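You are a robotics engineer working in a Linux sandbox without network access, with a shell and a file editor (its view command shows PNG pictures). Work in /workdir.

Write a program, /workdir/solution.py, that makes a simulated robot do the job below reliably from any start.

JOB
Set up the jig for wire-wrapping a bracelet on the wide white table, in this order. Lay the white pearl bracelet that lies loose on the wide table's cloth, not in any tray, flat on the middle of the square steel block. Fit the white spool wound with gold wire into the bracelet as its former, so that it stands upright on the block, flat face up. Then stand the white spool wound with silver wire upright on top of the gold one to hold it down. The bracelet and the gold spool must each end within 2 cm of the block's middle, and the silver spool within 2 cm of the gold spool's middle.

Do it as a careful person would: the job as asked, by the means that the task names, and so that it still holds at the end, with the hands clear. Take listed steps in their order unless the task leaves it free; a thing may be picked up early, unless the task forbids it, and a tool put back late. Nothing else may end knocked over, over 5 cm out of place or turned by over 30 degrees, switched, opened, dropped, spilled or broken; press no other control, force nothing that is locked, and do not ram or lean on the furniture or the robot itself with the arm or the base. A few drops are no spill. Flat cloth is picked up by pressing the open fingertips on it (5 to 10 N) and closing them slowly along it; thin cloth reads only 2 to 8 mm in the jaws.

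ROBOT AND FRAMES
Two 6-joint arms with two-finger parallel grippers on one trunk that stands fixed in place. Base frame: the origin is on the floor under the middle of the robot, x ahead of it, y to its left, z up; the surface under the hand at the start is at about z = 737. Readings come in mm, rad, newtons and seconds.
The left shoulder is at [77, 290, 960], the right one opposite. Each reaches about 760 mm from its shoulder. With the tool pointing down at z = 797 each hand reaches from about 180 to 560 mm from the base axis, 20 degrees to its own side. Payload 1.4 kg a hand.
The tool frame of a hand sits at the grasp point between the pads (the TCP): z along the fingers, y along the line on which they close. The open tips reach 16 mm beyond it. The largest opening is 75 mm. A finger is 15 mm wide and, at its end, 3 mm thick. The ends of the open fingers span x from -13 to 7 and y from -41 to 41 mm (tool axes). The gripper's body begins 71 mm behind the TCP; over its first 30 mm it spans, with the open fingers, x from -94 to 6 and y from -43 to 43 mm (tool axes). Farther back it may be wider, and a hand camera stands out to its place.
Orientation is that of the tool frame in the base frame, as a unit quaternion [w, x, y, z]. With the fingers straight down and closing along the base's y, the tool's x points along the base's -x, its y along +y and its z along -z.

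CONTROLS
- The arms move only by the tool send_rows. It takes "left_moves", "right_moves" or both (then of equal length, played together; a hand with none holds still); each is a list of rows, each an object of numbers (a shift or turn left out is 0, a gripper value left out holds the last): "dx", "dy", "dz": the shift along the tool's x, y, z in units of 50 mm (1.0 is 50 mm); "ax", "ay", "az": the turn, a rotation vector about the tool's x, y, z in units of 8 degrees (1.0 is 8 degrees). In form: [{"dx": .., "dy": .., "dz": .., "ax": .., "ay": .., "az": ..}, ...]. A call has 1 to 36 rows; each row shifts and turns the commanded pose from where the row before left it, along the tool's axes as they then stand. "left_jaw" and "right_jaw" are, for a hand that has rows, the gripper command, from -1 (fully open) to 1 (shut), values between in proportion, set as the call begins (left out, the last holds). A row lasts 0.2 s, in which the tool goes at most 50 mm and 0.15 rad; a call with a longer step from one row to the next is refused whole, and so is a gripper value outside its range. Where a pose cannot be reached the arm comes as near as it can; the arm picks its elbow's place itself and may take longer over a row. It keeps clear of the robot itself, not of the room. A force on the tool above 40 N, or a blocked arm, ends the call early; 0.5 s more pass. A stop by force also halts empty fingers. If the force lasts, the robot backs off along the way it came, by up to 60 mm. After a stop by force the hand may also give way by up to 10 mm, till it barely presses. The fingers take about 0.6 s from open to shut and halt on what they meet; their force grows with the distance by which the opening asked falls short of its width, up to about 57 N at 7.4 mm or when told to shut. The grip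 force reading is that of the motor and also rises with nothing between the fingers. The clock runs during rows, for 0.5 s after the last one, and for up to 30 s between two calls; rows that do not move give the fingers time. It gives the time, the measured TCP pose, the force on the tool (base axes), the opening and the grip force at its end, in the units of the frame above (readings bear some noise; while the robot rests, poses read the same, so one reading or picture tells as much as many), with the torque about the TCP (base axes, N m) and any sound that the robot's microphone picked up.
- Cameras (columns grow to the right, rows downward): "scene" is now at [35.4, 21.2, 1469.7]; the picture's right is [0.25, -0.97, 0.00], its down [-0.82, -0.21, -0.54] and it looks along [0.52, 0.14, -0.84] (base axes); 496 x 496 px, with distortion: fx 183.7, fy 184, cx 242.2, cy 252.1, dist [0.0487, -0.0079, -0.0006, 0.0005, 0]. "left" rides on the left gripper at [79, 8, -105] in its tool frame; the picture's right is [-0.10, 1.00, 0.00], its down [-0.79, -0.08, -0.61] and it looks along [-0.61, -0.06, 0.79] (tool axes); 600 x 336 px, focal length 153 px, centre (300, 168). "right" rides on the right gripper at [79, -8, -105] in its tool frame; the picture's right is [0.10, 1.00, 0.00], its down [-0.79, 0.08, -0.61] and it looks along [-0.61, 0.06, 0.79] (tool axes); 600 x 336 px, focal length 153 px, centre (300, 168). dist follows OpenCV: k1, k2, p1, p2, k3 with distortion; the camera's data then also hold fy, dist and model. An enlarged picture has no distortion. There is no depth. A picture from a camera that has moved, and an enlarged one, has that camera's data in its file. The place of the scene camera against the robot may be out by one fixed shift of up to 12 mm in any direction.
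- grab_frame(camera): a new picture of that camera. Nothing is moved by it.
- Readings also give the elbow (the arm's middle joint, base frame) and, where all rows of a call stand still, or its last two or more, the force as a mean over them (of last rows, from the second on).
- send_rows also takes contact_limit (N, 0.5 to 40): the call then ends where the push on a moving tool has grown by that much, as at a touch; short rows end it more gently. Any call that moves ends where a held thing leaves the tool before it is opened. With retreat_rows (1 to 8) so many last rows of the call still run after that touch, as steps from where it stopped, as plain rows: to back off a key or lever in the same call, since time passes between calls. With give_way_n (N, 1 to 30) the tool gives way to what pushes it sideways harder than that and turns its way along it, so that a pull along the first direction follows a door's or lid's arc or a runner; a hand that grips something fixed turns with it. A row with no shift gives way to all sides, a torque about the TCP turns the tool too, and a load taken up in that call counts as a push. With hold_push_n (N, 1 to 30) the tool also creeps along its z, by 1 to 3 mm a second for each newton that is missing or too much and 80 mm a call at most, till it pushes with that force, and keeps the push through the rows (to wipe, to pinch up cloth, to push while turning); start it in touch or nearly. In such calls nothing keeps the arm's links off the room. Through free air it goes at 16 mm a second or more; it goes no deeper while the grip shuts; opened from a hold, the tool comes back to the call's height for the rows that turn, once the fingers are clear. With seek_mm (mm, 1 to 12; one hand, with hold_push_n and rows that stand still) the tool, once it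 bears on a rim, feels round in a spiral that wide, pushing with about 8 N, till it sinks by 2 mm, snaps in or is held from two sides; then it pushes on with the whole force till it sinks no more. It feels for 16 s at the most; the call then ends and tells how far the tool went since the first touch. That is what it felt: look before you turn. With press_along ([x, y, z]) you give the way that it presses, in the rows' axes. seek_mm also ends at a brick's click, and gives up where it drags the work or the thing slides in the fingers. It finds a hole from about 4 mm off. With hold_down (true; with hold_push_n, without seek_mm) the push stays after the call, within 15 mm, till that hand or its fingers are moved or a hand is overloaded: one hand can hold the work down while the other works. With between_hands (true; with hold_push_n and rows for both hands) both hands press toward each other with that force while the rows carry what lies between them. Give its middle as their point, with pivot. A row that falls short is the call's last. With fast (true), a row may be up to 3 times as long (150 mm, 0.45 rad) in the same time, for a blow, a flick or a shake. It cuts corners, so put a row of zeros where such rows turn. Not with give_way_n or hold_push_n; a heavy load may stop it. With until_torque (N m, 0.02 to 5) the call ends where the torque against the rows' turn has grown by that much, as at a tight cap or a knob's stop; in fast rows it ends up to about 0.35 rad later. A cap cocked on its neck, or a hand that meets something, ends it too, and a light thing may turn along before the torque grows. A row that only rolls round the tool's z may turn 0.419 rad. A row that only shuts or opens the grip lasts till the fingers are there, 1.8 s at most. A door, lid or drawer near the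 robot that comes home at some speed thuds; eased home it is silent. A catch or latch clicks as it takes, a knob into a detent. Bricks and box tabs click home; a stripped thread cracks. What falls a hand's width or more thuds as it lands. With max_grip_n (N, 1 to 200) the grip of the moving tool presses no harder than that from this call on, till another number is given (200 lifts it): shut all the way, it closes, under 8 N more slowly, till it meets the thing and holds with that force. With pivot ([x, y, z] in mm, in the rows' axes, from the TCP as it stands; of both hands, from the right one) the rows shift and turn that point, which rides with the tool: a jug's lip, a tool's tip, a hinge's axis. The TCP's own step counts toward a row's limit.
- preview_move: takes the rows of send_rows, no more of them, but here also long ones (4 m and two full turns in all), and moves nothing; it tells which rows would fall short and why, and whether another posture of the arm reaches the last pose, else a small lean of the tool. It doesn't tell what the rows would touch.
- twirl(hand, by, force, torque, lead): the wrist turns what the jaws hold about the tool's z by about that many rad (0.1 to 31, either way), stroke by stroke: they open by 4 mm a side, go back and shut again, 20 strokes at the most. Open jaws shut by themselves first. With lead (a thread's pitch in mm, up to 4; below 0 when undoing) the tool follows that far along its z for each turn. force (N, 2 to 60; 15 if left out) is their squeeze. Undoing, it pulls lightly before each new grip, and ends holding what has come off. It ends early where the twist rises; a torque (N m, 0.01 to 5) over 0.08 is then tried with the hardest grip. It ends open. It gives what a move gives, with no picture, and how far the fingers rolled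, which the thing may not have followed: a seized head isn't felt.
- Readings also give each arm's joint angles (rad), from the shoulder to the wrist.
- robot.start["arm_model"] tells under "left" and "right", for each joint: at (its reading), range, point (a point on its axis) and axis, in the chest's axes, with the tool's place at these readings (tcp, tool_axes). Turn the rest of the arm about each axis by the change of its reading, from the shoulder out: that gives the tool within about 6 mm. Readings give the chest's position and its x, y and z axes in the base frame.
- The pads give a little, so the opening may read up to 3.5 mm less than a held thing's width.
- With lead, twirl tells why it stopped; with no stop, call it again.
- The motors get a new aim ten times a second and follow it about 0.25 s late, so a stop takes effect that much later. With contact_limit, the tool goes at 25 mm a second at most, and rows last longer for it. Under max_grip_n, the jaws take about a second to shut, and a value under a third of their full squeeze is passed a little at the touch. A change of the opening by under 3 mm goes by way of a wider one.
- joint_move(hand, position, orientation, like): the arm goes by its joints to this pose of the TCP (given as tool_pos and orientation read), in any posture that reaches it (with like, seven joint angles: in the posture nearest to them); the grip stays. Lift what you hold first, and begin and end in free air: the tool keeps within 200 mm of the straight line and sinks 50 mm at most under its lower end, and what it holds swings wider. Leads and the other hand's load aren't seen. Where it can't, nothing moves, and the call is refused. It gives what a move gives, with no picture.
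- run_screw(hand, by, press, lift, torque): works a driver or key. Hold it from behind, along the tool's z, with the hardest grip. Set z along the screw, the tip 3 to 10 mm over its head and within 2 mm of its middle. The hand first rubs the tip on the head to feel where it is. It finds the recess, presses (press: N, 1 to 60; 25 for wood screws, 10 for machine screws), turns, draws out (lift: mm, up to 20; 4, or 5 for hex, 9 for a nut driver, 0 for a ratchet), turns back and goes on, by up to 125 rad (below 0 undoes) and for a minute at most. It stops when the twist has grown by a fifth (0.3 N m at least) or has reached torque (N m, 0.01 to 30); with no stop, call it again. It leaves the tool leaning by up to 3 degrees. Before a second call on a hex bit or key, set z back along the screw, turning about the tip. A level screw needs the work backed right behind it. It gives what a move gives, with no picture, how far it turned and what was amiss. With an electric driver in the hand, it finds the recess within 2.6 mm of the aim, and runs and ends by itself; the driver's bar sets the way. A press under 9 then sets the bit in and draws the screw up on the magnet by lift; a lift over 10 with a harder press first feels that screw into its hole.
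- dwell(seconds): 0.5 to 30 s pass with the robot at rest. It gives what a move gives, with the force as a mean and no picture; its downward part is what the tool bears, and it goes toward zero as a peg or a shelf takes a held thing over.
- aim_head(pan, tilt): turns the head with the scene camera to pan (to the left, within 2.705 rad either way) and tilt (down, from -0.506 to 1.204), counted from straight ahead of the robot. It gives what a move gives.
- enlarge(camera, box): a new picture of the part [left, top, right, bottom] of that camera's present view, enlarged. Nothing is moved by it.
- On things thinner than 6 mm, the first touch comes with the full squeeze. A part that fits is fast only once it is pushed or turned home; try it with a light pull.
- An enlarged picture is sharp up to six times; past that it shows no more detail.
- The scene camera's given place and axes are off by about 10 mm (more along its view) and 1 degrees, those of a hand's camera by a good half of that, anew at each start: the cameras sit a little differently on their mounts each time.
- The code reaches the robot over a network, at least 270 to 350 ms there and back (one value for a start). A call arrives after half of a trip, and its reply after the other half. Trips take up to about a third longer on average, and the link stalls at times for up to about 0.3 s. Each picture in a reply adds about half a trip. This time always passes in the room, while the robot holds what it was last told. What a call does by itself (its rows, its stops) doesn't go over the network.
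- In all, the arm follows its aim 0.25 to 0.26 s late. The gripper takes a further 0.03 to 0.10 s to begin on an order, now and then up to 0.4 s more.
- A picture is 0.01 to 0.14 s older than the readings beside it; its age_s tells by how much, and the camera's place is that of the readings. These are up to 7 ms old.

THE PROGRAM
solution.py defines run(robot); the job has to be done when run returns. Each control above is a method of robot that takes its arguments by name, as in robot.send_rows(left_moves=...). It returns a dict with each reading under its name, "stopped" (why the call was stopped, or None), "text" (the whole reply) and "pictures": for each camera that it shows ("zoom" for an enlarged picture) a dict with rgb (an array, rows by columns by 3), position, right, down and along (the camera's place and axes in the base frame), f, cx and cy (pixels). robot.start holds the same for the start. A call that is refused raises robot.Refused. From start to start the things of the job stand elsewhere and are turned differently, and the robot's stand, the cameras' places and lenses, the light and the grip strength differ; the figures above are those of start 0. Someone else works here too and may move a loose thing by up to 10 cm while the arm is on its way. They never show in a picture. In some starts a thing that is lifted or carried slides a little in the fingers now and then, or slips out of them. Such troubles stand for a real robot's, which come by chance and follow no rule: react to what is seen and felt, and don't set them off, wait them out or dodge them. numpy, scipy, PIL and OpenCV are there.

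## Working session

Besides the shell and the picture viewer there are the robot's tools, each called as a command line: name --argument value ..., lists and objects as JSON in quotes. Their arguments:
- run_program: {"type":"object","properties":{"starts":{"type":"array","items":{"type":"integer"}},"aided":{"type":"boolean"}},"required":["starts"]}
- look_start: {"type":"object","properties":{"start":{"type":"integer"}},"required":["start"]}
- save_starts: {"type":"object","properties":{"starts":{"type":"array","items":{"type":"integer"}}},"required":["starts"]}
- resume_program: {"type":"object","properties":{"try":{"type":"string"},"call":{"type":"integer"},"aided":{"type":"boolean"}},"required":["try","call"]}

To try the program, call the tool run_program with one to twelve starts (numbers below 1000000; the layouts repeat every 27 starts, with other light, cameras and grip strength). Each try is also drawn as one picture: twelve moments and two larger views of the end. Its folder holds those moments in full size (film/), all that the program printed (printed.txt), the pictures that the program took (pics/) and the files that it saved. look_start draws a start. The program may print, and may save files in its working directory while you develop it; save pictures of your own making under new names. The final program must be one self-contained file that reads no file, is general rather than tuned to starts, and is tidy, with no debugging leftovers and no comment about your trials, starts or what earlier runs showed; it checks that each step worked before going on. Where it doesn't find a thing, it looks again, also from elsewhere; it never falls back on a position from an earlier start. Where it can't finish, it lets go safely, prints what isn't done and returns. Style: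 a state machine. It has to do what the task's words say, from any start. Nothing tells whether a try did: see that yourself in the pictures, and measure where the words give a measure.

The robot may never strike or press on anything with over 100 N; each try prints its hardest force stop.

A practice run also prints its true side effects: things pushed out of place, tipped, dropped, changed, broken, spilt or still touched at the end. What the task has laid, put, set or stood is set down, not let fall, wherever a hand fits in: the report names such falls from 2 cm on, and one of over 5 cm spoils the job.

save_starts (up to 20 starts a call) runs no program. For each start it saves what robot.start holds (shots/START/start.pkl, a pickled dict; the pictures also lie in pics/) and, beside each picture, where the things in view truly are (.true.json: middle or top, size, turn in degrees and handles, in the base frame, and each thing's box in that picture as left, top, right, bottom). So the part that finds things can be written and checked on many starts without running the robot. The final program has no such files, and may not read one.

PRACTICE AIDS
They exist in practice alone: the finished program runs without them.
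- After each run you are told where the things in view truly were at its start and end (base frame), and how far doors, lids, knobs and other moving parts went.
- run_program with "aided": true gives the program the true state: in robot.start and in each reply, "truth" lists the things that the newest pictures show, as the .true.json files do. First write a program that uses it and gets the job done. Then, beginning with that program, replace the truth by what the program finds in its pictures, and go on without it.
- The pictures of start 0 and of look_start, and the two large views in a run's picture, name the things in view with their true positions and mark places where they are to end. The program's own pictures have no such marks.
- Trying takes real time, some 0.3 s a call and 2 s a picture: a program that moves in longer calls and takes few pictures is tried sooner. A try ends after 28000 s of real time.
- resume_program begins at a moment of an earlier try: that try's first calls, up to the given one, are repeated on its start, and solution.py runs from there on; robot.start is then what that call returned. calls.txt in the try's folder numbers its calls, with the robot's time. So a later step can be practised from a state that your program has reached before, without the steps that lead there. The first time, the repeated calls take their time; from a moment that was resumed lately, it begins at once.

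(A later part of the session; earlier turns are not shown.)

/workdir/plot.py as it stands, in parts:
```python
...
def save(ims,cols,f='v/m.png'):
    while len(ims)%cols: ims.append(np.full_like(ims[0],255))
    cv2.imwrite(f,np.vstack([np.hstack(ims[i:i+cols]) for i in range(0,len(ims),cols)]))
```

```bash
cd /workdir && md5sum solution.py bak/final_034.py && wc -l solution.py && ls runs | tail -15 && ls runs/034_start78
```

```text
709a44319a0d83d1c6ed644c084023cd  solution.py
709a44319a0d83d1c6ed644c084023cd  bak/final_034.py
1777 solution.py
033_start73
033_start74
033_start75
034_start76
034_start77
034_start78
034_start79
034_start80
034_start81
034_start82
034_start83
034_start84
034_start85
034_start86
034_start87
calls.txt
film
film.png
pics
printed.txt
solution.py
```

View /workdir/runs/034_start78/film.png

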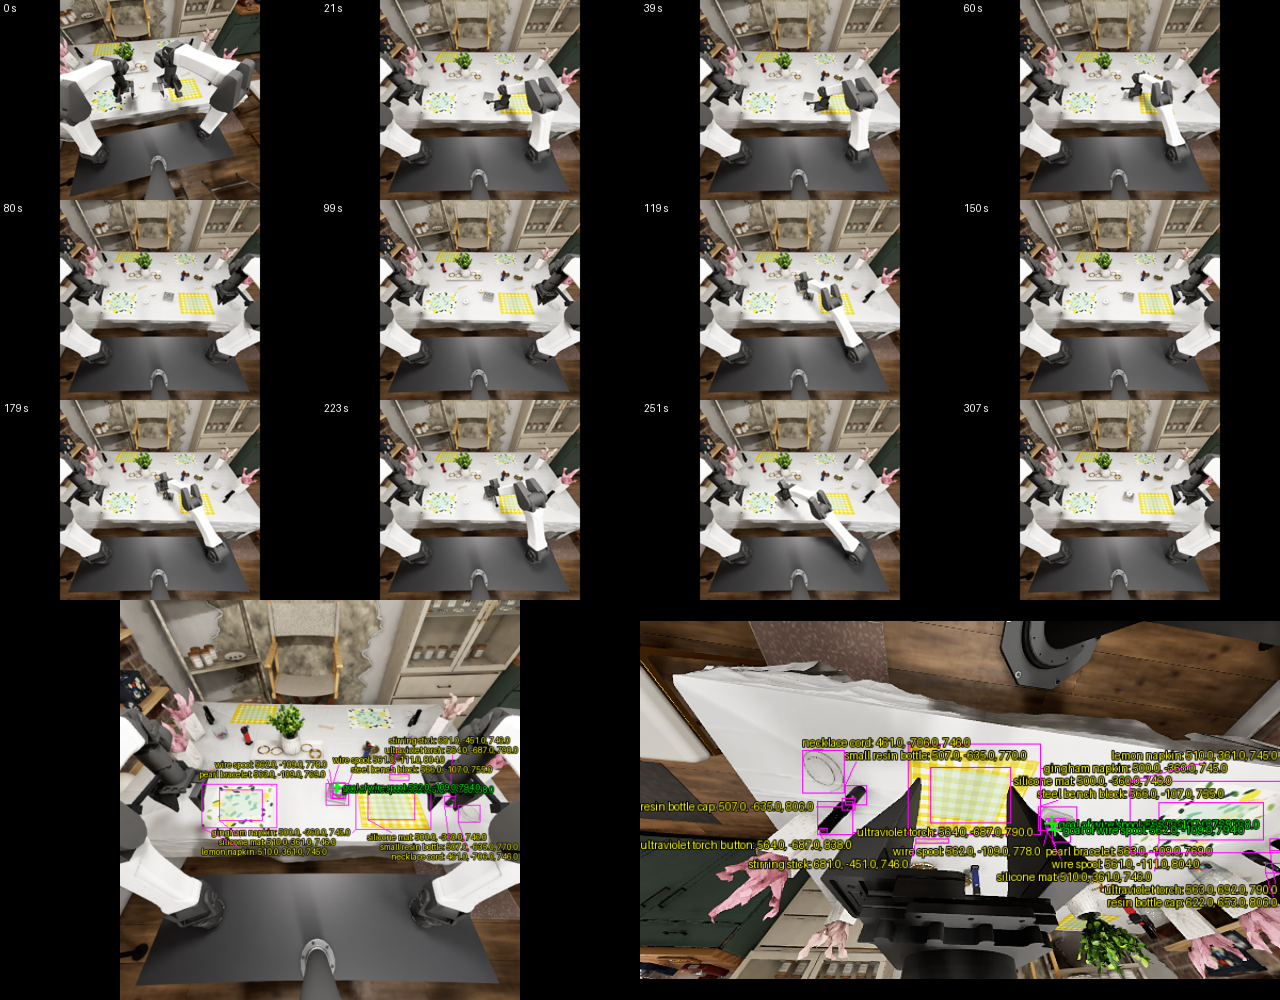

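```bash
cd /workdir && for s in 76 78 87; do ls runs/034_start$s/pics | grep png | tail -6; echo; done; cat runs/034_start78/printed.txt | tail -30
```

```text
233_zoom.png
234_zoom.png
237_zoom.png
243_zoom.png
247_zoom.png
257_zoom.png

248_zoom.png
249_zoom.png
251_zoom.png
252_zoom.png
257_zoom.png
267_zoom.png

220_zoom.png
221_zoom.png
223_zoom.png
227_zoom.png
229_zoom.png
240_zoom.png

descend: the gold spool is no longer where it was seen
lift: the right arm stopped: stopped in row 6 (right hand): the held thing left the tool; the commanded pose is now the measured one
The jig is set up.
```

```bash
cd /workdir && python3 - <<'E'
from PIL import Image, ImageDraw
import glob
W=320
sheet=Image.new('RGB',(W*4,W*3))
for i,s in enumerate(range(76,88)):
    f=sorted(glob.glob(f'runs/034_start{s}/pics/*_zoom.png'))[-1]
    im=Image.open(f).convert('RGB').resize((W,W))
    ImageDraw.Draw(im).text((4,4),str(s),fill=(255,0,0))
    sheet.paste(im,((i%4)*W,(i//4)*W))
sheet.save('/tmp/ends.png')
E
```

```text
(no output)
```

View /tmp/ends.png

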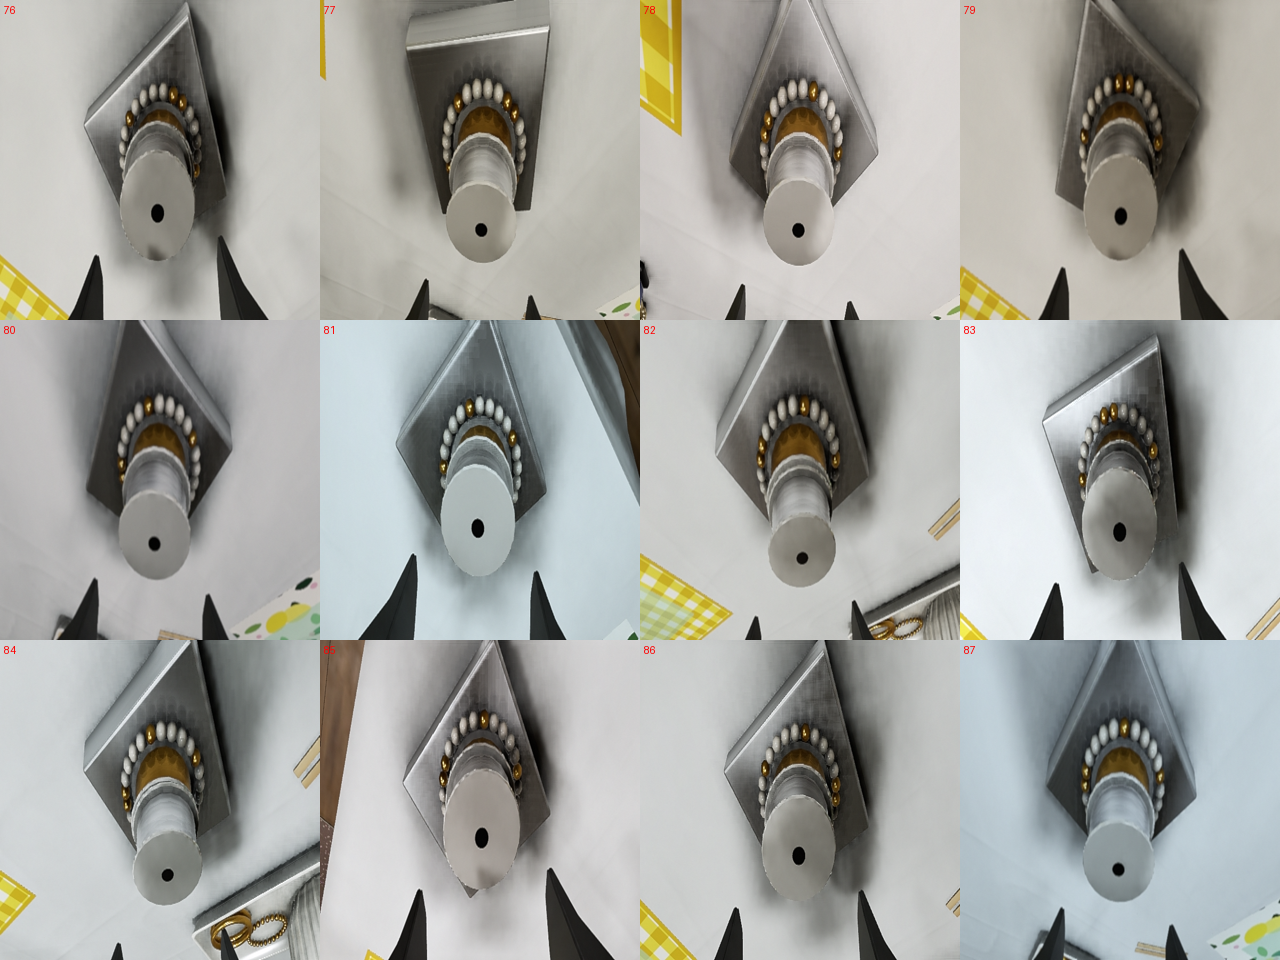

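run_program --starts '[88,89,90,91,92,93,94,95,96,97,98,99]' --aided false

```text
start 88: the program ran to its end; ended at 312 s after 231 calls; force stops 0; side effects: none; picture: runs/035_start88/film.png
truly, at the start (base frame, mm): pearl bracelet middle [462.0, -152.0, 749.0], turned 150.0 degrees; steel bench block middle [611.0, -68.0, 755.0], turned -24.0 degrees; wire spool middle [560.0, 170.0, 758.0], turned -69.0 degrees; wire spool middle [427.0, 121.0, 758.0], turned 39.0 degrees; resin bottle cap middle [507.0, -635.0, 806.0], turned -17.0 degrees; silicone mat middle [500.0, -360.0, 746.0], turned -1.0 degrees; gingham napkin middle [500.0, -360.0, 745.0], its own corners [[374.0, -507.0, 745.0], [619.0, -513.0, 745.0], [626.0, -213.0, 745.0], [381.0, -207.0, 745.0]], 100% lying open; small resin bottle middle [507.0, -635.0, 770.0], turned -17.0 degrees; silicone mat middle [510.0, 361.0, 746.0], turned 7.0 degrees; lemon napkin middle [510.0, 361.0, 745.0], its own corners [[384.0, 214.0, 745.0], [629.0, 208.0, 745.0], [636.0, 508.0, 745.0], [391.0, 514.0, 745.0]], 100% lying open; necklace cord middle [461.0, -706.0, 746.0]; ultraviolet torch middle [564.0, -687.0, 790.0], turned 48.0 degrees
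truly, at the end (base frame, mm): pearl bracelet middle [610.0, -70.0, 769.0], turned 144.0 degrees; steel bench block middle [611.0, -68.0, 755.0], turned -24.0 degrees; wire spool middle [610.0, -70.0, 778.0], turned -111.0 degrees; wire spool middle [610.0, -72.0, 804.0], turned 11.0 degrees; silicone mat middle [500.0, -360.0, 746.0], turned -1.0 degrees; gingham napkin middle [500.0, -360.0, 745.0], its own corners [[374.0, -507.0, 745.0], [619.0, -513.0, 745.0], [626.0, -213.0, 745.0], [381.0, -207.0, 745.0]], 100% lying open; silicone mat middle [510.0, 361.0, 746.0], turned 7.0 degrees; lemon napkin middle [510.0, 361.0, 745.0], its own corners [[384.0, 214.0, 745.0], [629.0, 208.0, 745.0], [636.0, 508.0, 745.0], [391.0, 514.0, 745.0]], 100% lying open; resin bottle cap middle [507.0, -635.0, 806.0], turned -17.0 degrees; small resin bottle middle [507.0, -635.0, 770.0], turned -17.0 degrees; ultraviolet torch button middle [564.0, -687.0, 838.0], slid to -0.0 (shut 0.0, open 2.0); ultraviolet torch button middle [563.0, 692.0, 838.0], slid to -0.0 (shut 0.0, open 2.0); necklace cord middle [461.0, -706.0, 746.0]; ultraviolet torch middle [564.0, -687.0, 790.0], turned 48.0 degrees; ultraviolet torch middle [563.0, 692.0, 790.0], turned 61.0 degrees; resin bottle cap middle [622.0, 653.0, 806.0], turned 39.0 degrees
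truly, parts that move: ultraviolet torch button slides from 0 (shut) to 2 (open) mm: -0 at the start, -0 to -0 on the way, -0 at the end
The jig is set up.

start 89: the program ran to its end; ended at 250 s after 196 calls; force stops 0; side effects: none; picture: runs/035_start89/film.png
truly, at the start (base frame, mm): pearl bracelet middle [426.0, -145.0, 749.0], turned 153.0 degrees; steel bench block middle [574.0, -28.0, 755.0], turned 180.0 degrees; wire spool middle [688.0, 52.0, 758.0], turned -130.0 degrees; wire spool middle [407.0, 61.0, 758.0], turned 171.0 degrees; resin bottle cap middle [507.0, -635.0, 806.0], turned -17.0 degrees; silicone mat middle [500.0, -360.0, 746.0], turned -1.0 degrees; gingham napkin middle [500.0, -360.0, 745.0], its own corners [[374.0, -507.0, 745.0], [619.0, -513.0, 745.0], [626.0, -213.0, 745.0], [381.0, -207.0, 745.0]], 100% lying open; silicone mat middle [510.0, 361.0, 746.0], turned 7.0 degrees; lemon napkin middle [510.0, 361.0, 745.0], its own corners [[384.0, 214.0, 745.0], [629.0, 208.0, 745.0], [636.0, 508.0, 745.0], [391.0, 514.0, 745.0]], 100% lying open; small resin bottle middle [507.0, -635.0, 770.0], turned -17.0 degrees; necklace cord middle [461.0, -706.0, 746.0]; ultraviolet torch middle [564.0, -687.0, 790.0], turned 48.0 degrees; stirring stick middle [697.0, 163.0, 746.0], turned 25.0 degrees
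truly, at the end (base frame, mm): pearl bracelet middle [573.0, -26.0, 769.0], turned 168.0 degrees; steel bench block middle [574.0, -28.0, 755.0], turned 180.0 degrees; wire spool middle [572.0, -26.0, 778.0], turned -147.0 degrees; wire spool middle [571.0, -26.0, 804.0], turned 153.0 degrees; silicone mat middle [500.0, -360.0, 746.0], turned -1.0 degrees; gingham napkin middle [500.0, -360.0, 745.0], its own corners [[374.0, -507.0, 745.0], [619.0, -513.0, 745.0], [626.0, -213.0, 745.0], [381.0, -207.0, 745.0]], 100% lying open; silicone mat middle [510.0, 361.0, 746.0], turned 7.0 degrees; lemon napkin middle [510.0, 361.0, 745.0], its own corners [[384.0, 214.0, 745.0], [629.0, 208.0, 745.0], [636.0, 508.0, 745.0], [391.0, 514.0, 745.0]], 100% lying open; resin bottle cap middle [507.0, -635.0, 806.0], turned -17.0 degrees; small resin bottle middle [507.0, -635.0, 770.0], turned -17.0 degrees; ultraviolet torch button middle [564.0, -687.0, 838.0], slid to -0.0 (shut 0.0, open 2.0); ultraviolet torch button middle [563.0, 692.0, 838.0], slid to -0.0 (shut 0.0, open 2.0); necklace cord middle [461.0, -706.0, 746.0]; ultraviolet torch middle [564.0, -687.0, 790.0], turned 48.0 degrees; ultraviolet torch middle [563.0, 692.0, 790.0], turned 61.0 degrees; stirring stick middle [681.0, -451.0, 746.0], turned 13.0 degrees
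truly, parts that move: ultraviolet torch button slides from 0 (shut) to 2 (open) mm: -0 at the start, -0 to -0 on the way, -0 at the end; jet lighter trigger slides from 0 (shut) to 2 (open) mm: -0 at the start, -0 to -0 on the way, -0 at the end
The jig is set up.

start 90: the program ran to its end; ended at 366 s after 303 calls; force stops 0; side effects: none; picture: runs/035_start90/film.png
truly, at the start (base frame, mm): pearl bracelet middle [402.0, -106.0, 749.0], turned 142.0 degrees; steel bench block middle [616.0, -56.0, 755.0], turned 126.0 degrees; wire spool middle [524.0, 170.0, 758.0], turned 14.0 degrees; wire spool middle [411.0, 93.0, 758.0], turned 14.0 degrees; silicone mat middle [500.0, -360.0, 746.0], turned -1.0 degrees; gingham napkin middle [500.0, -360.0, 745.0], its own corners [[374.0, -507.0, 745.0], [619.0, -513.0, 745.0], [626.0, -213.0, 745.0], [381.0, -207.0, 745.0]], 100% lying open; resin bottle cap middle [507.0, -635.0, 806.0], turned -17.0 degrees; small resin bottle middle [507.0, -635.0, 770.0], turned -17.0 degrees; necklace cord middle [461.0, -706.0, 746.0]; silicone mat middle [510.0, 361.0, 746.0], turned 7.0 degrees; lemon napkin middle [510.0, 361.0, 745.0], its own corners [[384.0, 214.0, 745.0], [629.0, 208.0, 745.0], [636.0, 508.0, 745.0], [391.0, 514.0, 745.0]], 100% lying open; ultraviolet torch middle [564.0, -687.0, 790.0], turned 48.0 degrees
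truly, at the end (base frame, mm): pearl bracelet middle [615.0, -63.0, 769.0], turned 162.0 degrees; steel bench block middle [616.0, -56.0, 755.0], turned 126.0 degrees; wire spool middle [615.0, -64.0, 778.0], turned -1.0 degrees; wire spool middle [616.0, -63.0, 804.0], turned -12.0 degrees; silicone mat middle [500.0, -360.0, 746.0], turned -1.0 degrees; gingham napkin middle [500.0, -360.0, 745.0], its own corners [[374.0, -507.0, 745.0], [619.0, -513.0, 745.0], [626.0, -213.0, 745.0], [381.0, -207.0, 745.0]], 100% lying open; silicone mat middle [510.0, 361.0, 746.0], turned 7.0 degrees; lemon napkin middle [510.0, 361.0, 745.0], its own corners [[384.0, 214.0, 745.0], [629.0, 208.0, 745.0], [636.0, 508.0, 745.0], [391.0, 514.0, 745.0]], 100% lying open; resin bottle cap middle [507.0, -635.0, 806.0], turned -17.0 degrees; small resin bottle middle [507.0, -635.0, 770.0], turned -17.0 degrees; ultraviolet torch button middle [563.0, 692.0, 838.0], slid to -0.0 (shut 0.0, open 2.0); necklace cord middle [461.0, -706.0, 746.0]; ultraviolet torch middle [564.0, -687.0, 790.0], turned 48.0 degrees; ultraviolet torch middle [563.0, 692.0, 790.0], turned 61.0 degrees; resin bottle cap middle [622.0, 653.0, 806.0], turned 39.0 degrees; stirring stick middle [681.0, -451.0, 746.0], turned 13.0 degrees
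truly, parts that move: ultraviolet torch button slides from 0 (shut) to 2 (open) mm: -0 at the start, -0 to -0 on the way, -0 at the end; jet lighter trigger slides from 0 (shut) to 2 (open) mm: -0 at the start, -0 to -0 on the way, -0 at the end
descend: the gold spool is no longer where it was seen
The jig is set up.

start 91: the program ran to its end; ended at 276 s after 218 calls; force stops 0; side effects: none; picture: runs/035_start91/film.png
truly, at the start (base frame, mm): pearl bracelet middle [411.0, -94.0, 749.0], turned 24.0 degrees; steel bench block middle [554.0, 10.0, 755.0], turned 124.0 degrees; wire spool middle [446.0, 188.0, 758.0], turned 142.0 degrees; wire spool middle [417.0, 63.0, 758.0], turned 62.0 degrees; silicone mat middle [460.0, 411.0, 746.0], turned 7.0 degrees; lemon napkin middle [460.0, 411.0, 745.0], its own corners [[334.0, 264.0, 745.0], [579.0, 258.0, 745.0], [586.0, 558.0, 745.0], [341.0, 564.0, 745.0]], 100% lying open; silicone mat middle [450.0, -310.0, 746.0], turned -1.0 degrees; gingham napkin middle [450.0, -310.0, 745.0], its own corners [[324.0, -457.0, 745.0], [569.0, -463.0, 745.0], [576.0, -163.0, 745.0], [331.0, -157.0, 745.0]], 100% lying open; stirring stick middle [647.0, 213.0, 746.0], turned 25.0 degrees; stirring stick middle [662.0, 220.0, 746.0], turned 25.0 degrees
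truly, at the end (base frame, mm): pearl bracelet middle [555.0, 15.0, 769.0], turned 25.0 degrees; steel bench block middle [554.0, 10.0, 755.0], turned 124.0 degrees; wire spool middle [555.0, 16.0, 778.0], turned 131.0 degrees; wire spool middle [555.0, 16.0, 804.0], turned 64.0 degrees; silicone mat middle [460.0, 411.0, 746.0], turned 7.0 degrees; lemon napkin middle [460.0, 411.0, 745.0], its own corners [[334.0, 264.0, 745.0], [579.0, 258.0, 745.0], [586.0, 558.0, 745.0], [341.0, 564.0, 745.0]], 100% lying open; silicone mat middle [450.0, -310.0, 746.0], turned -1.0 degrees; gingham napkin middle [450.0, -310.0, 745.0], its own corners [[324.0, -457.0, 745.0], [569.0, -463.0, 745.0], [576.0, -163.0, 745.0], [331.0, -157.0, 745.0]], 100% lying open; resin bottle cap middle [457.0, -585.0, 806.0], turned -17.0 degrees; small resin bottle middle [457.0, -585.0, 770.0], turned -17.0 degrees; ultraviolet torch button middle [514.0, -637.0, 838.0], slid to -0.0 (shut 0.0, open 2.0); ultraviolet torch middle [514.0, -637.0, 790.0], turned 48.0 degrees; necklace cord middle [411.0, -656.0, 746.0]; stirring stick middle [631.0, -401.0, 746.0], turned 13.0 degrees; stirring stick middle [647.0, -398.0, 746.0], turned 13.0 degrees; clear tub middle [640.0, -561.0, 770.0], turned 0.0 degrees
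truly, parts that move: ultraviolet torch button slides from 0 (shut) to 2 (open) mm: -0 at the start, -0 to -0 on the way, -0 at the end
The jig is set up.

start 92: the program ran to its end; ended at 251 s after 179 calls; force stops 0; side effects: none; picture: runs/035_start92/film.png
truly, at the start (base frame, mm): pearl bracelet middle [364.0, -112.0, 749.0], turned 86.0 degrees; steel bench block middle [540.0, 18.0, 755.0], turned -162.0 degrees; wire spool middle [548.0, 134.0, 758.0], turned 128.0 degrees; wire spool middle [354.0, 134.0, 758.0], turned 129.0 degrees; silicone mat middle [510.0, 361.0, 746.0], turned 7.0 degrees; lemon napkin middle [510.0, 361.0, 745.0], its own corners [[384.0, 214.0, 745.0], [629.0, 208.0, 745.0], [636.0, 508.0, 745.0], [391.0, 514.0, 745.0]], 100% lying open; silicone mat middle [500.0, -360.0, 746.0], turned -1.0 degrees; gingham napkin middle [500.0, -360.0, 745.0], its own corners [[374.0, -507.0, 745.0], [619.0, -513.0, 745.0], [626.0, -213.0, 745.0], [381.0, -207.0, 745.0]], 100% lying open; stirring stick middle [697.0, 163.0, 746.0], turned 25.0 degrees; stirring stick middle [712.0, 170.0, 746.0], turned 25.0 degrees
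truly, at the end (base frame, mm): pearl bracelet middle [535.0, 23.0, 769.0], turned 102.0 degrees; steel bench block middle [540.0, 18.0, 755.0], turned -162.0 degrees; wire spool middle [535.0, 24.0, 778.0], turned 117.0 degrees; wire spool middle [533.0, 22.0, 804.0], turned 129.0 degrees; silicone mat middle [500.0, -360.0, 746.0], turned -1.0 degrees; gingham napkin middle [500.0, -360.0, 745.0], its own corners [[374.0, -507.0, 745.0], [619.0, -513.0, 745.0], [626.0, -213.0, 745.0], [381.0, -207.0, 745.0]], 100% lying open; silicone mat middle [510.0, 361.0, 746.0], turned 7.0 degrees; lemon napkin middle [510.0, 361.0, 745.0], its own corners [[384.0, 214.0, 745.0], [629.0, 208.0, 745.0], [636.0, 508.0, 745.0], [391.0, 514.0, 745.0]], 100% lying open; resin bottle cap middle [507.0, -635.0, 806.0], turned -17.0 degrees; small resin bottle middle [507.0, -635.0, 770.0], turned -17.0 degrees; ultraviolet torch button middle [563.0, 692.0, 838.0], slid to -0.0 (shut 0.0, open 2.0); ultraviolet torch button middle [564.0, -687.0, 838.0], slid to -0.0 (shut 0.0, open 2.0); necklace cord middle [461.0, -706.0, 746.0]; ultraviolet torch middle [563.0, 692.0, 790.0], turned 61.0 degrees; ultraviolet torch middle [564.0, -687.0, 790.0], turned 48.0 degrees; resin bottle cap middle [622.0, 653.0, 806.0], turned 39.0 degrees
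truly, parts that move: ultraviolet torch button slides from 0 (shut) to 2 (open) mm: -0 at the start, -0 to -0 on the way, -0 at the end
The jig is set up.

start 93: the program ran to its end; ended at 261 s after 201 calls; force stops 0; side effects: none; picture: runs/035_start93/film.png
truly, at the start (base frame, mm): pearl bracelet middle [573.0, -140.0, 749.0], turned -165.0 degrees; steel bench block middle [474.0, 27.0, 755.0], turned 30.0 degrees; wire spool middle [631.0, 14.0, 758.0], turned -49.0 degrees; wire spool middle [470.0, 159.0, 758.0], turned 8.0 degrees; resin bottle cap middle [557.0, -635.0, 806.0], turned -17.0 degrees; small resin bottle middle [557.0, -635.0, 770.0], turned -17.0 degrees; necklace cord middle [511.0, -706.0, 746.0]; silicone mat middle [550.0, -360.0, 746.0], turned -1.0 degrees; gingham napkin middle [550.0, -360.0, 745.0], its own corners [[424.0, -507.0, 745.0], [669.0, -513.0, 745.0], [676.0, -213.0, 745.0], [431.0, -207.0, 745.0]], 100% lying open; silicone mat middle [560.0, 361.0, 746.0], turned 7.0 degrees; lemon napkin middle [560.0, 361.0, 745.0], its own corners [[434.0, 214.0, 745.0], [679.0, 208.0, 745.0], [686.0, 508.0, 745.0], [441.0, 514.0, 745.0]], 100% lying open; ultraviolet torch middle [614.0, -687.0, 790.0], turned 48.0 degrees; stirring stick middle [747.0, 163.0, 746.0], turned 25.0 degrees; stirring stick middle [762.0, 170.0, 746.0], turned 25.0 degrees; stirring stick middle [731.0, -451.0, 746.0], turned 13.0 degrees; clear tub middle [740.0, -611.0, 770.0], turned 0.0 degrees
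truly, at the end (base frame, mm): pearl bracelet middle [476.0, 31.0, 769.0], turned -142.0 degrees; steel bench block middle [474.0, 27.0, 755.0], turned 30.0 degrees; wire spool middle [476.0, 31.0, 778.0], turned -65.0 degrees; wire spool middle [475.0, 31.0, 804.0], turned -7.0 degrees; silicone mat middle [550.0, -360.0, 746.0], turned -1.0 degrees; gingham napkin middle [550.0, -360.0, 745.0], its own corners [[424.0, -507.0, 745.0], [669.0, -513.0, 745.0], [676.0, -213.0, 745.0], [431.0, -207.0, 745.0]], 100% lying open; silicone mat middle [560.0, 361.0, 746.0], turned 7.0 degrees; lemon napkin middle [560.0, 361.0, 745.0], its own corners [[434.0, 214.0, 745.0], [679.0, 208.0, 745.0], [686.0, 508.0, 745.0], [441.0, 514.0, 745.0]], 100% lying open; resin bottle cap middle [557.0, -635.0, 806.0], turned -17.0 degrees; small resin bottle middle [557.0, -635.0, 770.0], turned -17.0 degrees; necklace cord middle [511.0, -706.0, 746.0]; ultraviolet torch button middle [613.0, 692.0, 838.0], slid to -0.0 (shut 0.0, open 2.0)
truly, parts that move: ultraviolet torch button slides from 0 (shut) to 2 (open) mm: -0 at the start, -0 to -0 on the way, -0 at the end
The jig is set up.

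start 94: the program ran to its end; ended at 249 s after 193 calls; force stops 0; side effects: none; picture: runs/035_start94/film.png
truly, at the start (base frame, mm): pearl bracelet middle [427.0, -117.0, 749.0], turned -122.0 degrees; steel bench block middle [557.0, 28.0, 755.0], turned -100.0 degrees; wire spool middle [411.0, 146.0, 758.0], turned -171.0 degrees; wire spool middle [314.0, 60.0, 758.0], turned 57.0 degrees; silicone mat middle [450.0, -360.0, 746.0], turned -1.0 degrees; gingham napkin middle [450.0, -360.0, 745.0], its own corners [[324.0, -507.0, 745.0], [569.0, -513.0, 745.0], [576.0, -213.0, 745.0], [331.0, -207.0, 745.0]], 100% lying open; resin bottle cap middle [457.0, -635.0, 806.0], turned -17.0 degrees; small resin bottle middle [457.0, -635.0, 770.0], turned -17.0 degrees; silicone mat middle [460.0, 361.0, 746.0], turned 7.0 degrees; lemon napkin middle [460.0, 361.0, 745.0], its own corners [[334.0, 214.0, 745.0], [579.0, 208.0, 745.0], [586.0, 508.0, 745.0], [341.0, 514.0, 745.0]], 100% lying open; necklace cord middle [411.0, -706.0, 746.0]; ultraviolet torch middle [514.0, -687.0, 790.0], turned 48.0 degrees; stirring stick middle [647.0, 163.0, 746.0], turned 25.0 degrees; stirring stick middle [631.0, -451.0, 746.0], turned 13.0 degrees; stirring stick middle [662.0, 170.0, 746.0], turned 25.0 degrees; stirring stick middle [647.0, -448.0, 746.0], turned 13.0 degrees
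truly, at the end (base frame, mm): pearl bracelet middle [559.0, 31.0, 769.0], turned -101.0 degrees; steel bench block middle [557.0, 28.0, 755.0], turned -100.0 degrees; wire spool middle [558.0, 31.0, 778.0], turned -176.0 degrees; wire spool middle [557.0, 33.0, 804.0], turned 71.0 degrees; silicone mat middle [450.0, -360.0, 746.0], turned -1.0 degrees; gingham napkin middle [450.0, -360.0, 745.0], its own corners [[324.0, -507.0, 745.0], [569.0, -513.0, 745.0], [576.0, -213.0, 745.0], [331.0, -207.0, 745.0]], 100% lying open; silicone mat middle [460.0, 361.0, 746.0], turned 7.0 degrees; lemon napkin middle [460.0, 361.0, 745.0], its own corners [[334.0, 214.0, 745.0], [579.0, 208.0, 745.0], [586.0, 508.0, 745.0], [341.0, 514.0, 745.0]], 100% lying open; resin bottle cap middle [457.0, -635.0, 806.0], turned -17.0 degrees; small resin bottle middle [457.0, -635.0, 770.0], turned -17.0 degrees; ultraviolet torch button middle [514.0, -687.0, 838.0], slid to -0.0 (shut 0.0, open 2.0); ultraviolet torch button middle [513.0, 692.0, 838.0], slid to -0.0 (shut 0.0, open 2.0); stirring stick middle [631.0, -451.0, 746.0], turned 13.0 degrees; resin bottle cap middle [572.0, 653.0, 806.0], turned 39.0 degrees; ultraviolet torch middle [514.0, -687.0, 790.0], turned 48.0 degrees; ultraviolet torch middle [513.0, 692.0, 790.0], turned 61.0 degrees
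truly, parts that move: ultraviolet torch button slides from 0 (shut) to 2 (open) mm: -0 at the start, -0 to -0 on the way, -0 at the end
The jig is set up.

start 95: the program ran to its end; ended at 265 s after 207 calls; force stops 0; side effects: none; picture: runs/035_start95/film.png
truly, at the start (base frame, mm): pearl bracelet middle [582.0, -204.0, 749.0], turned 12.0 degrees; steel bench block middle [495.0, -63.0, 755.0], turned 61.0 degrees; wire spool middle [541.0, 63.0, 758.0], turned 139.0 degrees; wire spool middle [302.0, 96.0, 758.0], turned -111.0 degrees; resin bottle cap middle [457.0, -685.0, 806.0], turned -17.0 degrees; silicone mat middle [450.0, -410.0, 746.0], turned -1.0 degrees; gingham napkin middle [450.0, -410.0, 745.0], its own corners [[324.0, -557.0, 745.0], [569.0, -563.0, 745.0], [576.0, -263.0, 745.0], [331.0, -257.0, 745.0]], 100% lying open; small resin bottle middle [457.0, -685.0, 770.0], turned -17.0 degrees; ultraviolet torch button middle [514.0, -737.0, 838.0], slid to -0.0 (shut 0.0, open 2.0); necklace cord middle [411.0, -756.0, 746.0]; silicone mat middle [460.0, 311.0, 746.0], turned 7.0 degrees; lemon napkin middle [460.0, 311.0, 745.0], its own corners [[334.0, 164.0, 745.0], [579.0, 158.0, 745.0], [586.0, 458.0, 745.0], [341.0, 464.0, 745.0]], 100% lying open; ultraviolet torch middle [514.0, -737.0, 790.0], turned 48.0 degrees; stirring stick middle [647.0, 113.0, 746.0], turned 25.0 degrees; stirring stick middle [631.0, -501.0, 746.0], turned 13.0 degrees; glass bead middle [621.0, -661.0, 754.0], turned 0.0 degrees
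truly, at the end (base frame, mm): pearl bracelet middle [489.0, -59.0, 769.0], turned 31.0 degrees; steel bench block middle [495.0, -63.0, 755.0], turned 61.0 degrees; wire spool middle [489.0, -59.0, 778.0], turned 105.0 degrees; wire spool middle [486.0, -60.0, 804.0], turned -143.0 degrees; silicone mat middle [450.0, -410.0, 746.0], turned -1.0 degrees; gingham napkin middle [450.0, -410.0, 745.0], its own corners [[324.0, -557.0, 745.0], [569.0, -563.0, 745.0], [576.0, -263.0, 745.0], [331.0, -257.0, 745.0]], 100% lying open; silicone mat middle [460.0, 311.0, 746.0], turned 7.0 degrees; lemon napkin middle [460.0, 311.0, 745.0], its own corners [[334.0, 164.0, 745.0], [579.0, 158.0, 745.0], [586.0, 458.0, 745.0], [341.0, 464.0, 745.0]], 100% lying open; ultraviolet torch button middle [513.0, 642.0, 838.0], slid to -0.0 (shut 0.0, open 2.0); resin bottle cap middle [457.0, -685.0, 806.0], turned -17.0 degrees; resin bottle cap middle [572.0, 603.0, 806.0], turned 39.0 degrees; ultraviolet torch middle [513.0, 642.0, 790.0], turned 61.0 degrees; small resin bottle middle [457.0, -685.0, 770.0], turned -17.0 degrees; small resin bottle middle [572.0, 603.0, 770.0], turned 39.0 degrees; stirring stick middle [631.0, -501.0, 746.0], turned 13.0 degrees; stirring stick middle [647.0, -498.0, 746.0], turned 13.0 degrees
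truly, parts that move: ultraviolet torch button slides from 0 (shut) to 2 (open) mm: -0 at the start, -0 to -0 on the way, -0 at the end
The jig is set up.

start 96: the program ran to its end; ended at 349 s after 267 calls; force stops 0; side effects: none; picture: runs/035_start96/film.png
truly, at the start (base frame, mm): pearl bracelet middle [416.0, -150.0, 749.0], turned -133.0 degrees; steel bench block middle [589.0, -6.0, 755.0], turned 162.0 degrees; wire spool middle [512.0, 145.0, 758.0], turned -16.0 degrees; wire spool middle [318.0, 49.0, 758.0], turned -24.0 degrees; silicone mat middle [460.0, 361.0, 746.0], turned 7.0 degrees; lemon napkin middle [460.0, 361.0, 745.0], its own corners [[334.0, 214.0, 745.0], [579.0, 208.0, 745.0], [586.0, 508.0, 745.0], [341.0, 514.0, 745.0]], 100% lying open; resin bottle cap middle [457.0, -635.0, 806.0], turned -17.0 degrees; silicone mat middle [450.0, -360.0, 746.0], turned -1.0 degrees; gingham napkin middle [450.0, -360.0, 745.0], its own corners [[324.0, -507.0, 745.0], [569.0, -513.0, 745.0], [576.0, -213.0, 745.0], [331.0, -207.0, 745.0]], 100% lying open; stirring stick middle [647.0, 163.0, 746.0], turned 25.0 degrees; small resin bottle middle [457.0, -635.0, 770.0], turned -17.0 degrees; stirring stick middle [662.0, 170.0, 746.0], turned 25.0 degrees; necklace cord middle [411.0, -706.0, 746.0]; ultraviolet torch middle [514.0, -687.0, 790.0], turned 48.0 degrees; stirring stick middle [631.0, -451.0, 746.0], turned 13.0 degrees
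truly, at the end (base frame, mm): pearl bracelet middle [593.0, -6.0, 769.0], turned -117.0 degrees; steel bench block middle [589.0, -6.0, 755.0], turned 162.0 degrees; wire spool middle [593.0, -5.0, 778.0], turned -43.0 degrees; wire spool middle [593.0, -5.0, 804.0], turned -13.0 degrees; silicone mat middle [450.0, -360.0, 746.0], turned -1.0 degrees; gingham napkin middle [450.0, -360.0, 745.0], its own corners [[324.0, -507.0, 745.0], [569.0, -513.0, 745.0], [576.0, -213.0, 745.0], [331.0, -207.0, 745.0]], 100% lying open; silicone mat middle [460.0, 361.0, 746.0], turned 7.0 degrees; lemon napkin middle [460.0, 361.0, 745.0], its own corners [[334.0, 214.0, 745.0], [579.0, 208.0, 745.0], [586.0, 508.0, 745.0], [341.0, 514.0, 745.0]], 100% lying open; resin bottle cap middle [457.0, -635.0, 806.0], turned -17.0 degrees; small resin bottle middle [457.0, -635.0, 770.0], turned -17.0 degrees; ultraviolet torch button middle [514.0, -687.0, 838.0], slid to -0.0 (shut 0.0, open 2.0); ultraviolet torch button middle [513.0, 692.0, 838.0], slid to -0.0 (shut 0.0, open 2.0); stirring stick middle [631.0, -451.0, 746.0], turned 13.0 degrees; resin bottle cap middle [572.0, 653.0, 806.0], turned 39.0 degrees; ultraviolet torch middle [514.0, -687.0, 790.0], turned 48.0 degrees; necklace cord middle [411.0, -706.0, 746.0]
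truly, parts that move: ultraviolet torch button slides from 0 (shut) to 2 (open) mm: -0 at the start, -0 to -0 on the way, -0 at the end; jet lighter trigger slides from 0 (shut) to 2 (open) mm: -0 at the start, -0 to -0 on the way, -0 at the end
carry: the steel block is out of reach with this grip
The jig is set up.

start 97: the program ran to its end; ended at 282 s after 214 calls; force stops 0; side effects: none; picture: runs/035_start97/film.png
truly, at the start (base frame, mm): pearl bracelet middle [561.0, -133.0, 749.0], turned 80.0 degrees; steel bench block middle [393.0, -52.0, 755.0], turned 27.0 degrees; wire spool middle [519.0, 6.0, 758.0], turned 118.0 degrees; wire spool middle [500.0, 161.0, 758.0], turned 57.0 degrees; resin bottle cap middle [507.0, -635.0, 806.0], turned -17.0 degrees; small resin bottle middle [507.0, -635.0, 770.0], turned -17.0 degrees; necklace cord middle [461.0, -706.0, 746.0]; silicone mat middle [500.0, -360.0, 746.0], turned -1.0 degrees; gingham napkin middle [500.0, -360.0, 745.0], its own corners [[374.0, -507.0, 745.0], [619.0, -513.0, 745.0], [626.0, -213.0, 745.0], [381.0, -207.0, 745.0]], 100% lying open; ultraviolet torch middle [564.0, -687.0, 790.0], turned 48.0 degrees; clear tub middle [690.0, -611.0, 770.0], turned 0.0 degrees; stirring stick middle [681.0, -451.0, 746.0], turned 13.0 degrees; stirring stick middle [697.0, -448.0, 746.0], turned 13.0 degrees; tissue pompom middle [672.0, -807.0, 862.0], turned -20.0 degrees; dotted gift bag middle [654.0, -801.0, 810.0], turned -20.0 degrees
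truly, at the end (base frame, mm): pearl bracelet middle [393.0, -47.0, 769.0], turned 100.0 degrees; steel bench block middle [393.0, -52.0, 755.0], turned 27.0 degrees; wire spool middle [393.0, -47.0, 778.0], turned 87.0 degrees; wire spool middle [393.0, -46.0, 804.0], turned 28.0 degrees; silicone mat middle [500.0, -360.0, 746.0], turned -1.0 degrees; gingham napkin middle [500.0, -360.0, 745.0], its own corners [[374.0, -507.0, 745.0], [619.0, -513.0, 745.0], [626.0, -213.0, 745.0], [381.0, -207.0, 745.0]], 100% lying open; silicone mat middle [510.0, 361.0, 746.0], turned 7.0 degrees; lemon napkin middle [510.0, 361.0, 745.0], its own corners [[384.0, 214.0, 745.0], [629.0, 208.0, 745.0], [636.0, 508.0, 745.0], [391.0, 514.0, 745.0]], 100% lying open; resin bottle cap middle [507.0, -635.0, 806.0], turned -17.0 degrees; small resin bottle middle [507.0, -635.0, 770.0], turned -17.0 degrees; ultraviolet torch button middle [563.0, 692.0, 838.0], slid to -0.0 (shut 0.0, open 2.0); necklace cord middle [461.0, -706.0, 746.0]; ultraviolet torch middle [564.0, -687.0, 790.0], turned 48.0 degrees; ultraviolet torch middle [563.0, 692.0, 790.0], turned 61.0 degrees; resin bottle cap middle [622.0, 653.0, 806.0], turned 39.0 degrees; stirring stick middle [681.0, -451.0, 746.0], turned 13.0 degrees
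truly, parts that move: ultraviolet torch button slides from 0 (shut) to 2 (open) mm: -0 at the start, -0 to -0 on the way, -0 at the end
lift: the left arm stopped: stopped in row 6 (left hand): the held thing left the tool; the commanded pose is now the measured one
The jig is set up.

start 98: the program ran to its end; ended at 325 s after 242 calls; force stops 0; side effects: none; picture: runs/035_start98/film.png
truly, at the start (base frame, mm): pearl bracelet middle [407.0, -144.0, 749.0], turned -1.0 degrees; steel bench block middle [612.0, -81.0, 755.0], turned -131.0 degrees; wire spool middle [596.0, 42.0, 758.0], turned 79.0 degrees; wire spool middle [466.0, 62.0, 758.0], turned -151.0 degrees; silicone mat middle [510.0, 311.0, 746.0], turned 7.0 degrees; lemon napkin middle [510.0, 311.0, 745.0], its own corners [[384.0, 164.0, 745.0], [629.0, 158.0, 745.0], [636.0, 458.0, 745.0], [391.0, 464.0, 745.0]], 100% lying open; silicone mat middle [500.0, -410.0, 746.0], turned -1.0 degrees; gingham napkin middle [500.0, -410.0, 745.0], its own corners [[374.0, -557.0, 745.0], [619.0, -563.0, 745.0], [626.0, -263.0, 745.0], [381.0, -257.0, 745.0]], 100% lying open
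truly, at the end (base frame, mm): pearl bracelet middle [608.0, -81.0, 769.0], turned -2.0 degrees; steel bench block middle [612.0, -81.0, 755.0], turned -131.0 degrees; wire spool middle [608.0, -81.0, 778.0], turned 43.0 degrees; wire spool middle [608.0, -82.0, 804.0], turned -171.0 degrees; silicone mat middle [500.0, -410.0, 746.0], turned -1.0 degrees; gingham napkin middle [500.0, -410.0, 745.0], its own corners [[374.0, -557.0, 745.0], [619.0, -563.0, 745.0], [626.0, -263.0, 745.0], [381.0, -257.0, 745.0]], 100% lying open; silicone mat middle [510.0, 311.0, 746.0], turned 7.0 degrees; lemon napkin middle [510.0, 311.0, 745.0], its own corners [[384.0, 164.0, 745.0], [629.0, 158.0, 745.0], [636.0, 458.0, 745.0], [391.0, 464.0, 745.0]], 100% lying open; resin bottle cap middle [507.0, -685.0, 806.0], turned -17.0 degrees; ultraviolet torch middle [563.0, 642.0, 790.0], turned 61.0 degrees; small resin bottle middle [507.0, -685.0, 770.0], turned -17.0 degrees; resin bottle cap middle [622.0, 603.0, 806.0], turned 39.0 degrees; small resin bottle middle [622.0, 603.0, 770.0], turned 39.0 degrees; ultraviolet torch button middle [564.0, -737.0, 838.0], slid to -0.0 (shut 0.0, open 2.0); stirring stick middle [681.0, -501.0, 746.0], turned 13.0 degrees
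truly, parts that move: ultraviolet torch button slides from 0 (shut) to 2 (open) mm: -0 at the start, -0 to -0 on the way, -0 at the end; jet lighter trigger slides from 0 (shut) to 2 (open) mm: -0 at the start, -0 to -0 on the way, -0 at the end
The jig is set up.

start 99: the program ran to its end; ended at 339 s after 274 calls; force stops 0; side effects: none; picture: runs/035_start99/film.png
truly, at the start (base frame, mm): pearl bracelet middle [601.0, -153.0, 749.0], turned 160.0 degrees; steel bench block middle [469.0, -54.0, 755.0], turned 44.0 degrees; wire spool middle [628.0, 32.0, 758.0], turned 128.0 degrees; wire spool middle [490.0, 100.0, 758.0], turned -27.0 degrees; resin bottle cap middle [507.0, -635.0, 806.0], turned -17.0 degrees; silicone mat middle [500.0, -360.0, 746.0], turned -1.0 degrees; gingham napkin middle [500.0, -360.0, 745.0], its own corners [[374.0, -507.0, 745.0], [619.0, -513.0, 745.0], [626.0, -213.0, 745.0], [381.0, -207.0, 745.0]], 100% lying open; small resin bottle middle [507.0, -635.0, 770.0], turned -17.0 degrees; silicone mat middle [510.0, 361.0, 746.0], turned 7.0 degrees; lemon napkin middle [510.0, 361.0, 745.0], its own corners [[384.0, 214.0, 745.0], [629.0, 208.0, 745.0], [636.0, 508.0, 745.0], [391.0, 514.0, 745.0]], 100% lying open; necklace cord middle [461.0, -706.0, 746.0]; ultraviolet torch button middle [564.0, -687.0, 838.0], slid to -0.0 (shut 0.0, open 2.0); ultraviolet torch middle [564.0, -687.0, 790.0], turned 48.0 degrees; stirring stick middle [697.0, 163.0, 746.0], turned 25.0 degrees
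truly, at the end (base frame, mm): pearl bracelet middle [468.0, -56.0, 769.0], turned -172.0 degrees; steel bench block middle [469.0, -54.0, 755.0], turned 44.0 degrees; wire spool middle [468.0, -55.0, 778.0], turned 113.0 degrees; wire spool middle [465.0, -55.0, 804.0], turned -44.0 degrees; silicone mat middle [500.0, -360.0, 746.0], turned -1.0 degrees; gingham napkin middle [500.0, -360.0, 745.0], its own corners [[374.0, -507.0, 745.0], [619.0, -513.0, 745.0], [626.0, -213.0, 745.0], [381.0, -207.0, 745.0]], 100% lying open; silicone mat middle [510.0, 361.0, 746.0], turned 7.0 degrees; lemon napkin middle [510.0, 361.0, 745.0], its own corners [[384.0, 214.0, 745.0], [629.0, 208.0, 745.0], [636.0, 508.0, 745.0], [391.0, 514.0, 745.0]], 100% lying open; resin bottle cap middle [507.0, -635.0, 806.0], turned -17.0 degrees; small resin bottle middle [507.0, -635.0, 770.0], turned -17.0 degrees; ultraviolet torch button middle [564.0, -687.0, 838.0], slid to -0.0 (shut 0.0, open 2.0); ultraviolet torch button middle [563.0, 692.0, 838.0], slid to -0.0 (shut 0.0, open 2.0); necklace cord middle [461.0, -706.0, 746.0]; ultraviolet torch middle [564.0, -687.0, 790.0], turned 48.0 degrees; ultraviolet torch middle [563.0, 692.0, 790.0], turned 61.0 degrees; resin bottle cap middle [622.0, 653.0, 806.0], turned 39.0 degrees
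truly, parts that move: ultraviolet torch button slides from 0 (shut) to 2 (open) mm: -0 at the start, -0 to -0 on the way, -0 at the end; jet lighter trigger slides from 0 (shut) to 2 (open) mm: -0 at the start, -0 to -0 on the way, -0 at the end
The jig is set up.
```

```bash
cd /workdir && python3 - <<'E'
from PIL import Image, ImageDraw
import glob
W=320
sheet=Image.new('RGB',(W*4,W*3))
for i,s in enumerate(range(88,100)):
    f=sorted(glob.glob(f'runs/035_start{s}/pics/*_zoom.png'))[-1]
    im=Image.open(f).convert('RGB').resize((W,W))
    ImageDraw.Draw(im).text((4,4),str(s),fill=(255,0,0))
    sheet.paste(im,((i%4)*W,(i//4)*W))
sheet.save('/tmp/ends2.png')
E
md5sum solution.py runs/035_start99/solution.py; grep -n "left the tool" runs/035_start*/calls.txt runs/034_start*/calls.txt | cut -c1-220; grep -H . runs/034_start*/printed.txt runs/035_start*/printed.txt | grep -v "jig is set" | cut -c1-200
```

```text
709a44319a0d83d1c6ed644c084023cd  solution.py
709a44319a0d83d1c6ed644c084023cd  runs/035_start99/solution.py
runs/034_start76/printed.txt:lift: the left arm stopped: stopped in row 6 (left hand): the held thing left the tool; the commanded pose is now the measured one
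runs/034_start78/printed.txt:descend: the gold spool is no longer where it was seen
runs/034_start78/printed.txt:lift: the right arm stopped: stopped in row 6 (right hand): the held thing left the tool; the commanded pose is now the measured one
runs/034_start80/printed.txt:descend: the gold spool is no longer where it was seen
runs/034_start87/printed.txt:descend: the gold spool is no longer where it was seen
runs/035_start90/printed.txt:descend: the gold spool is no longer where it was seen
runs/035_start96/printed.txt:carry: the steel block is out of reach with this grip
runs/035_start97/printed.txt:lift: the left arm stopped: stopped in row 6 (left hand): the held thing left the tool; the commanded pose is now the measured one
```

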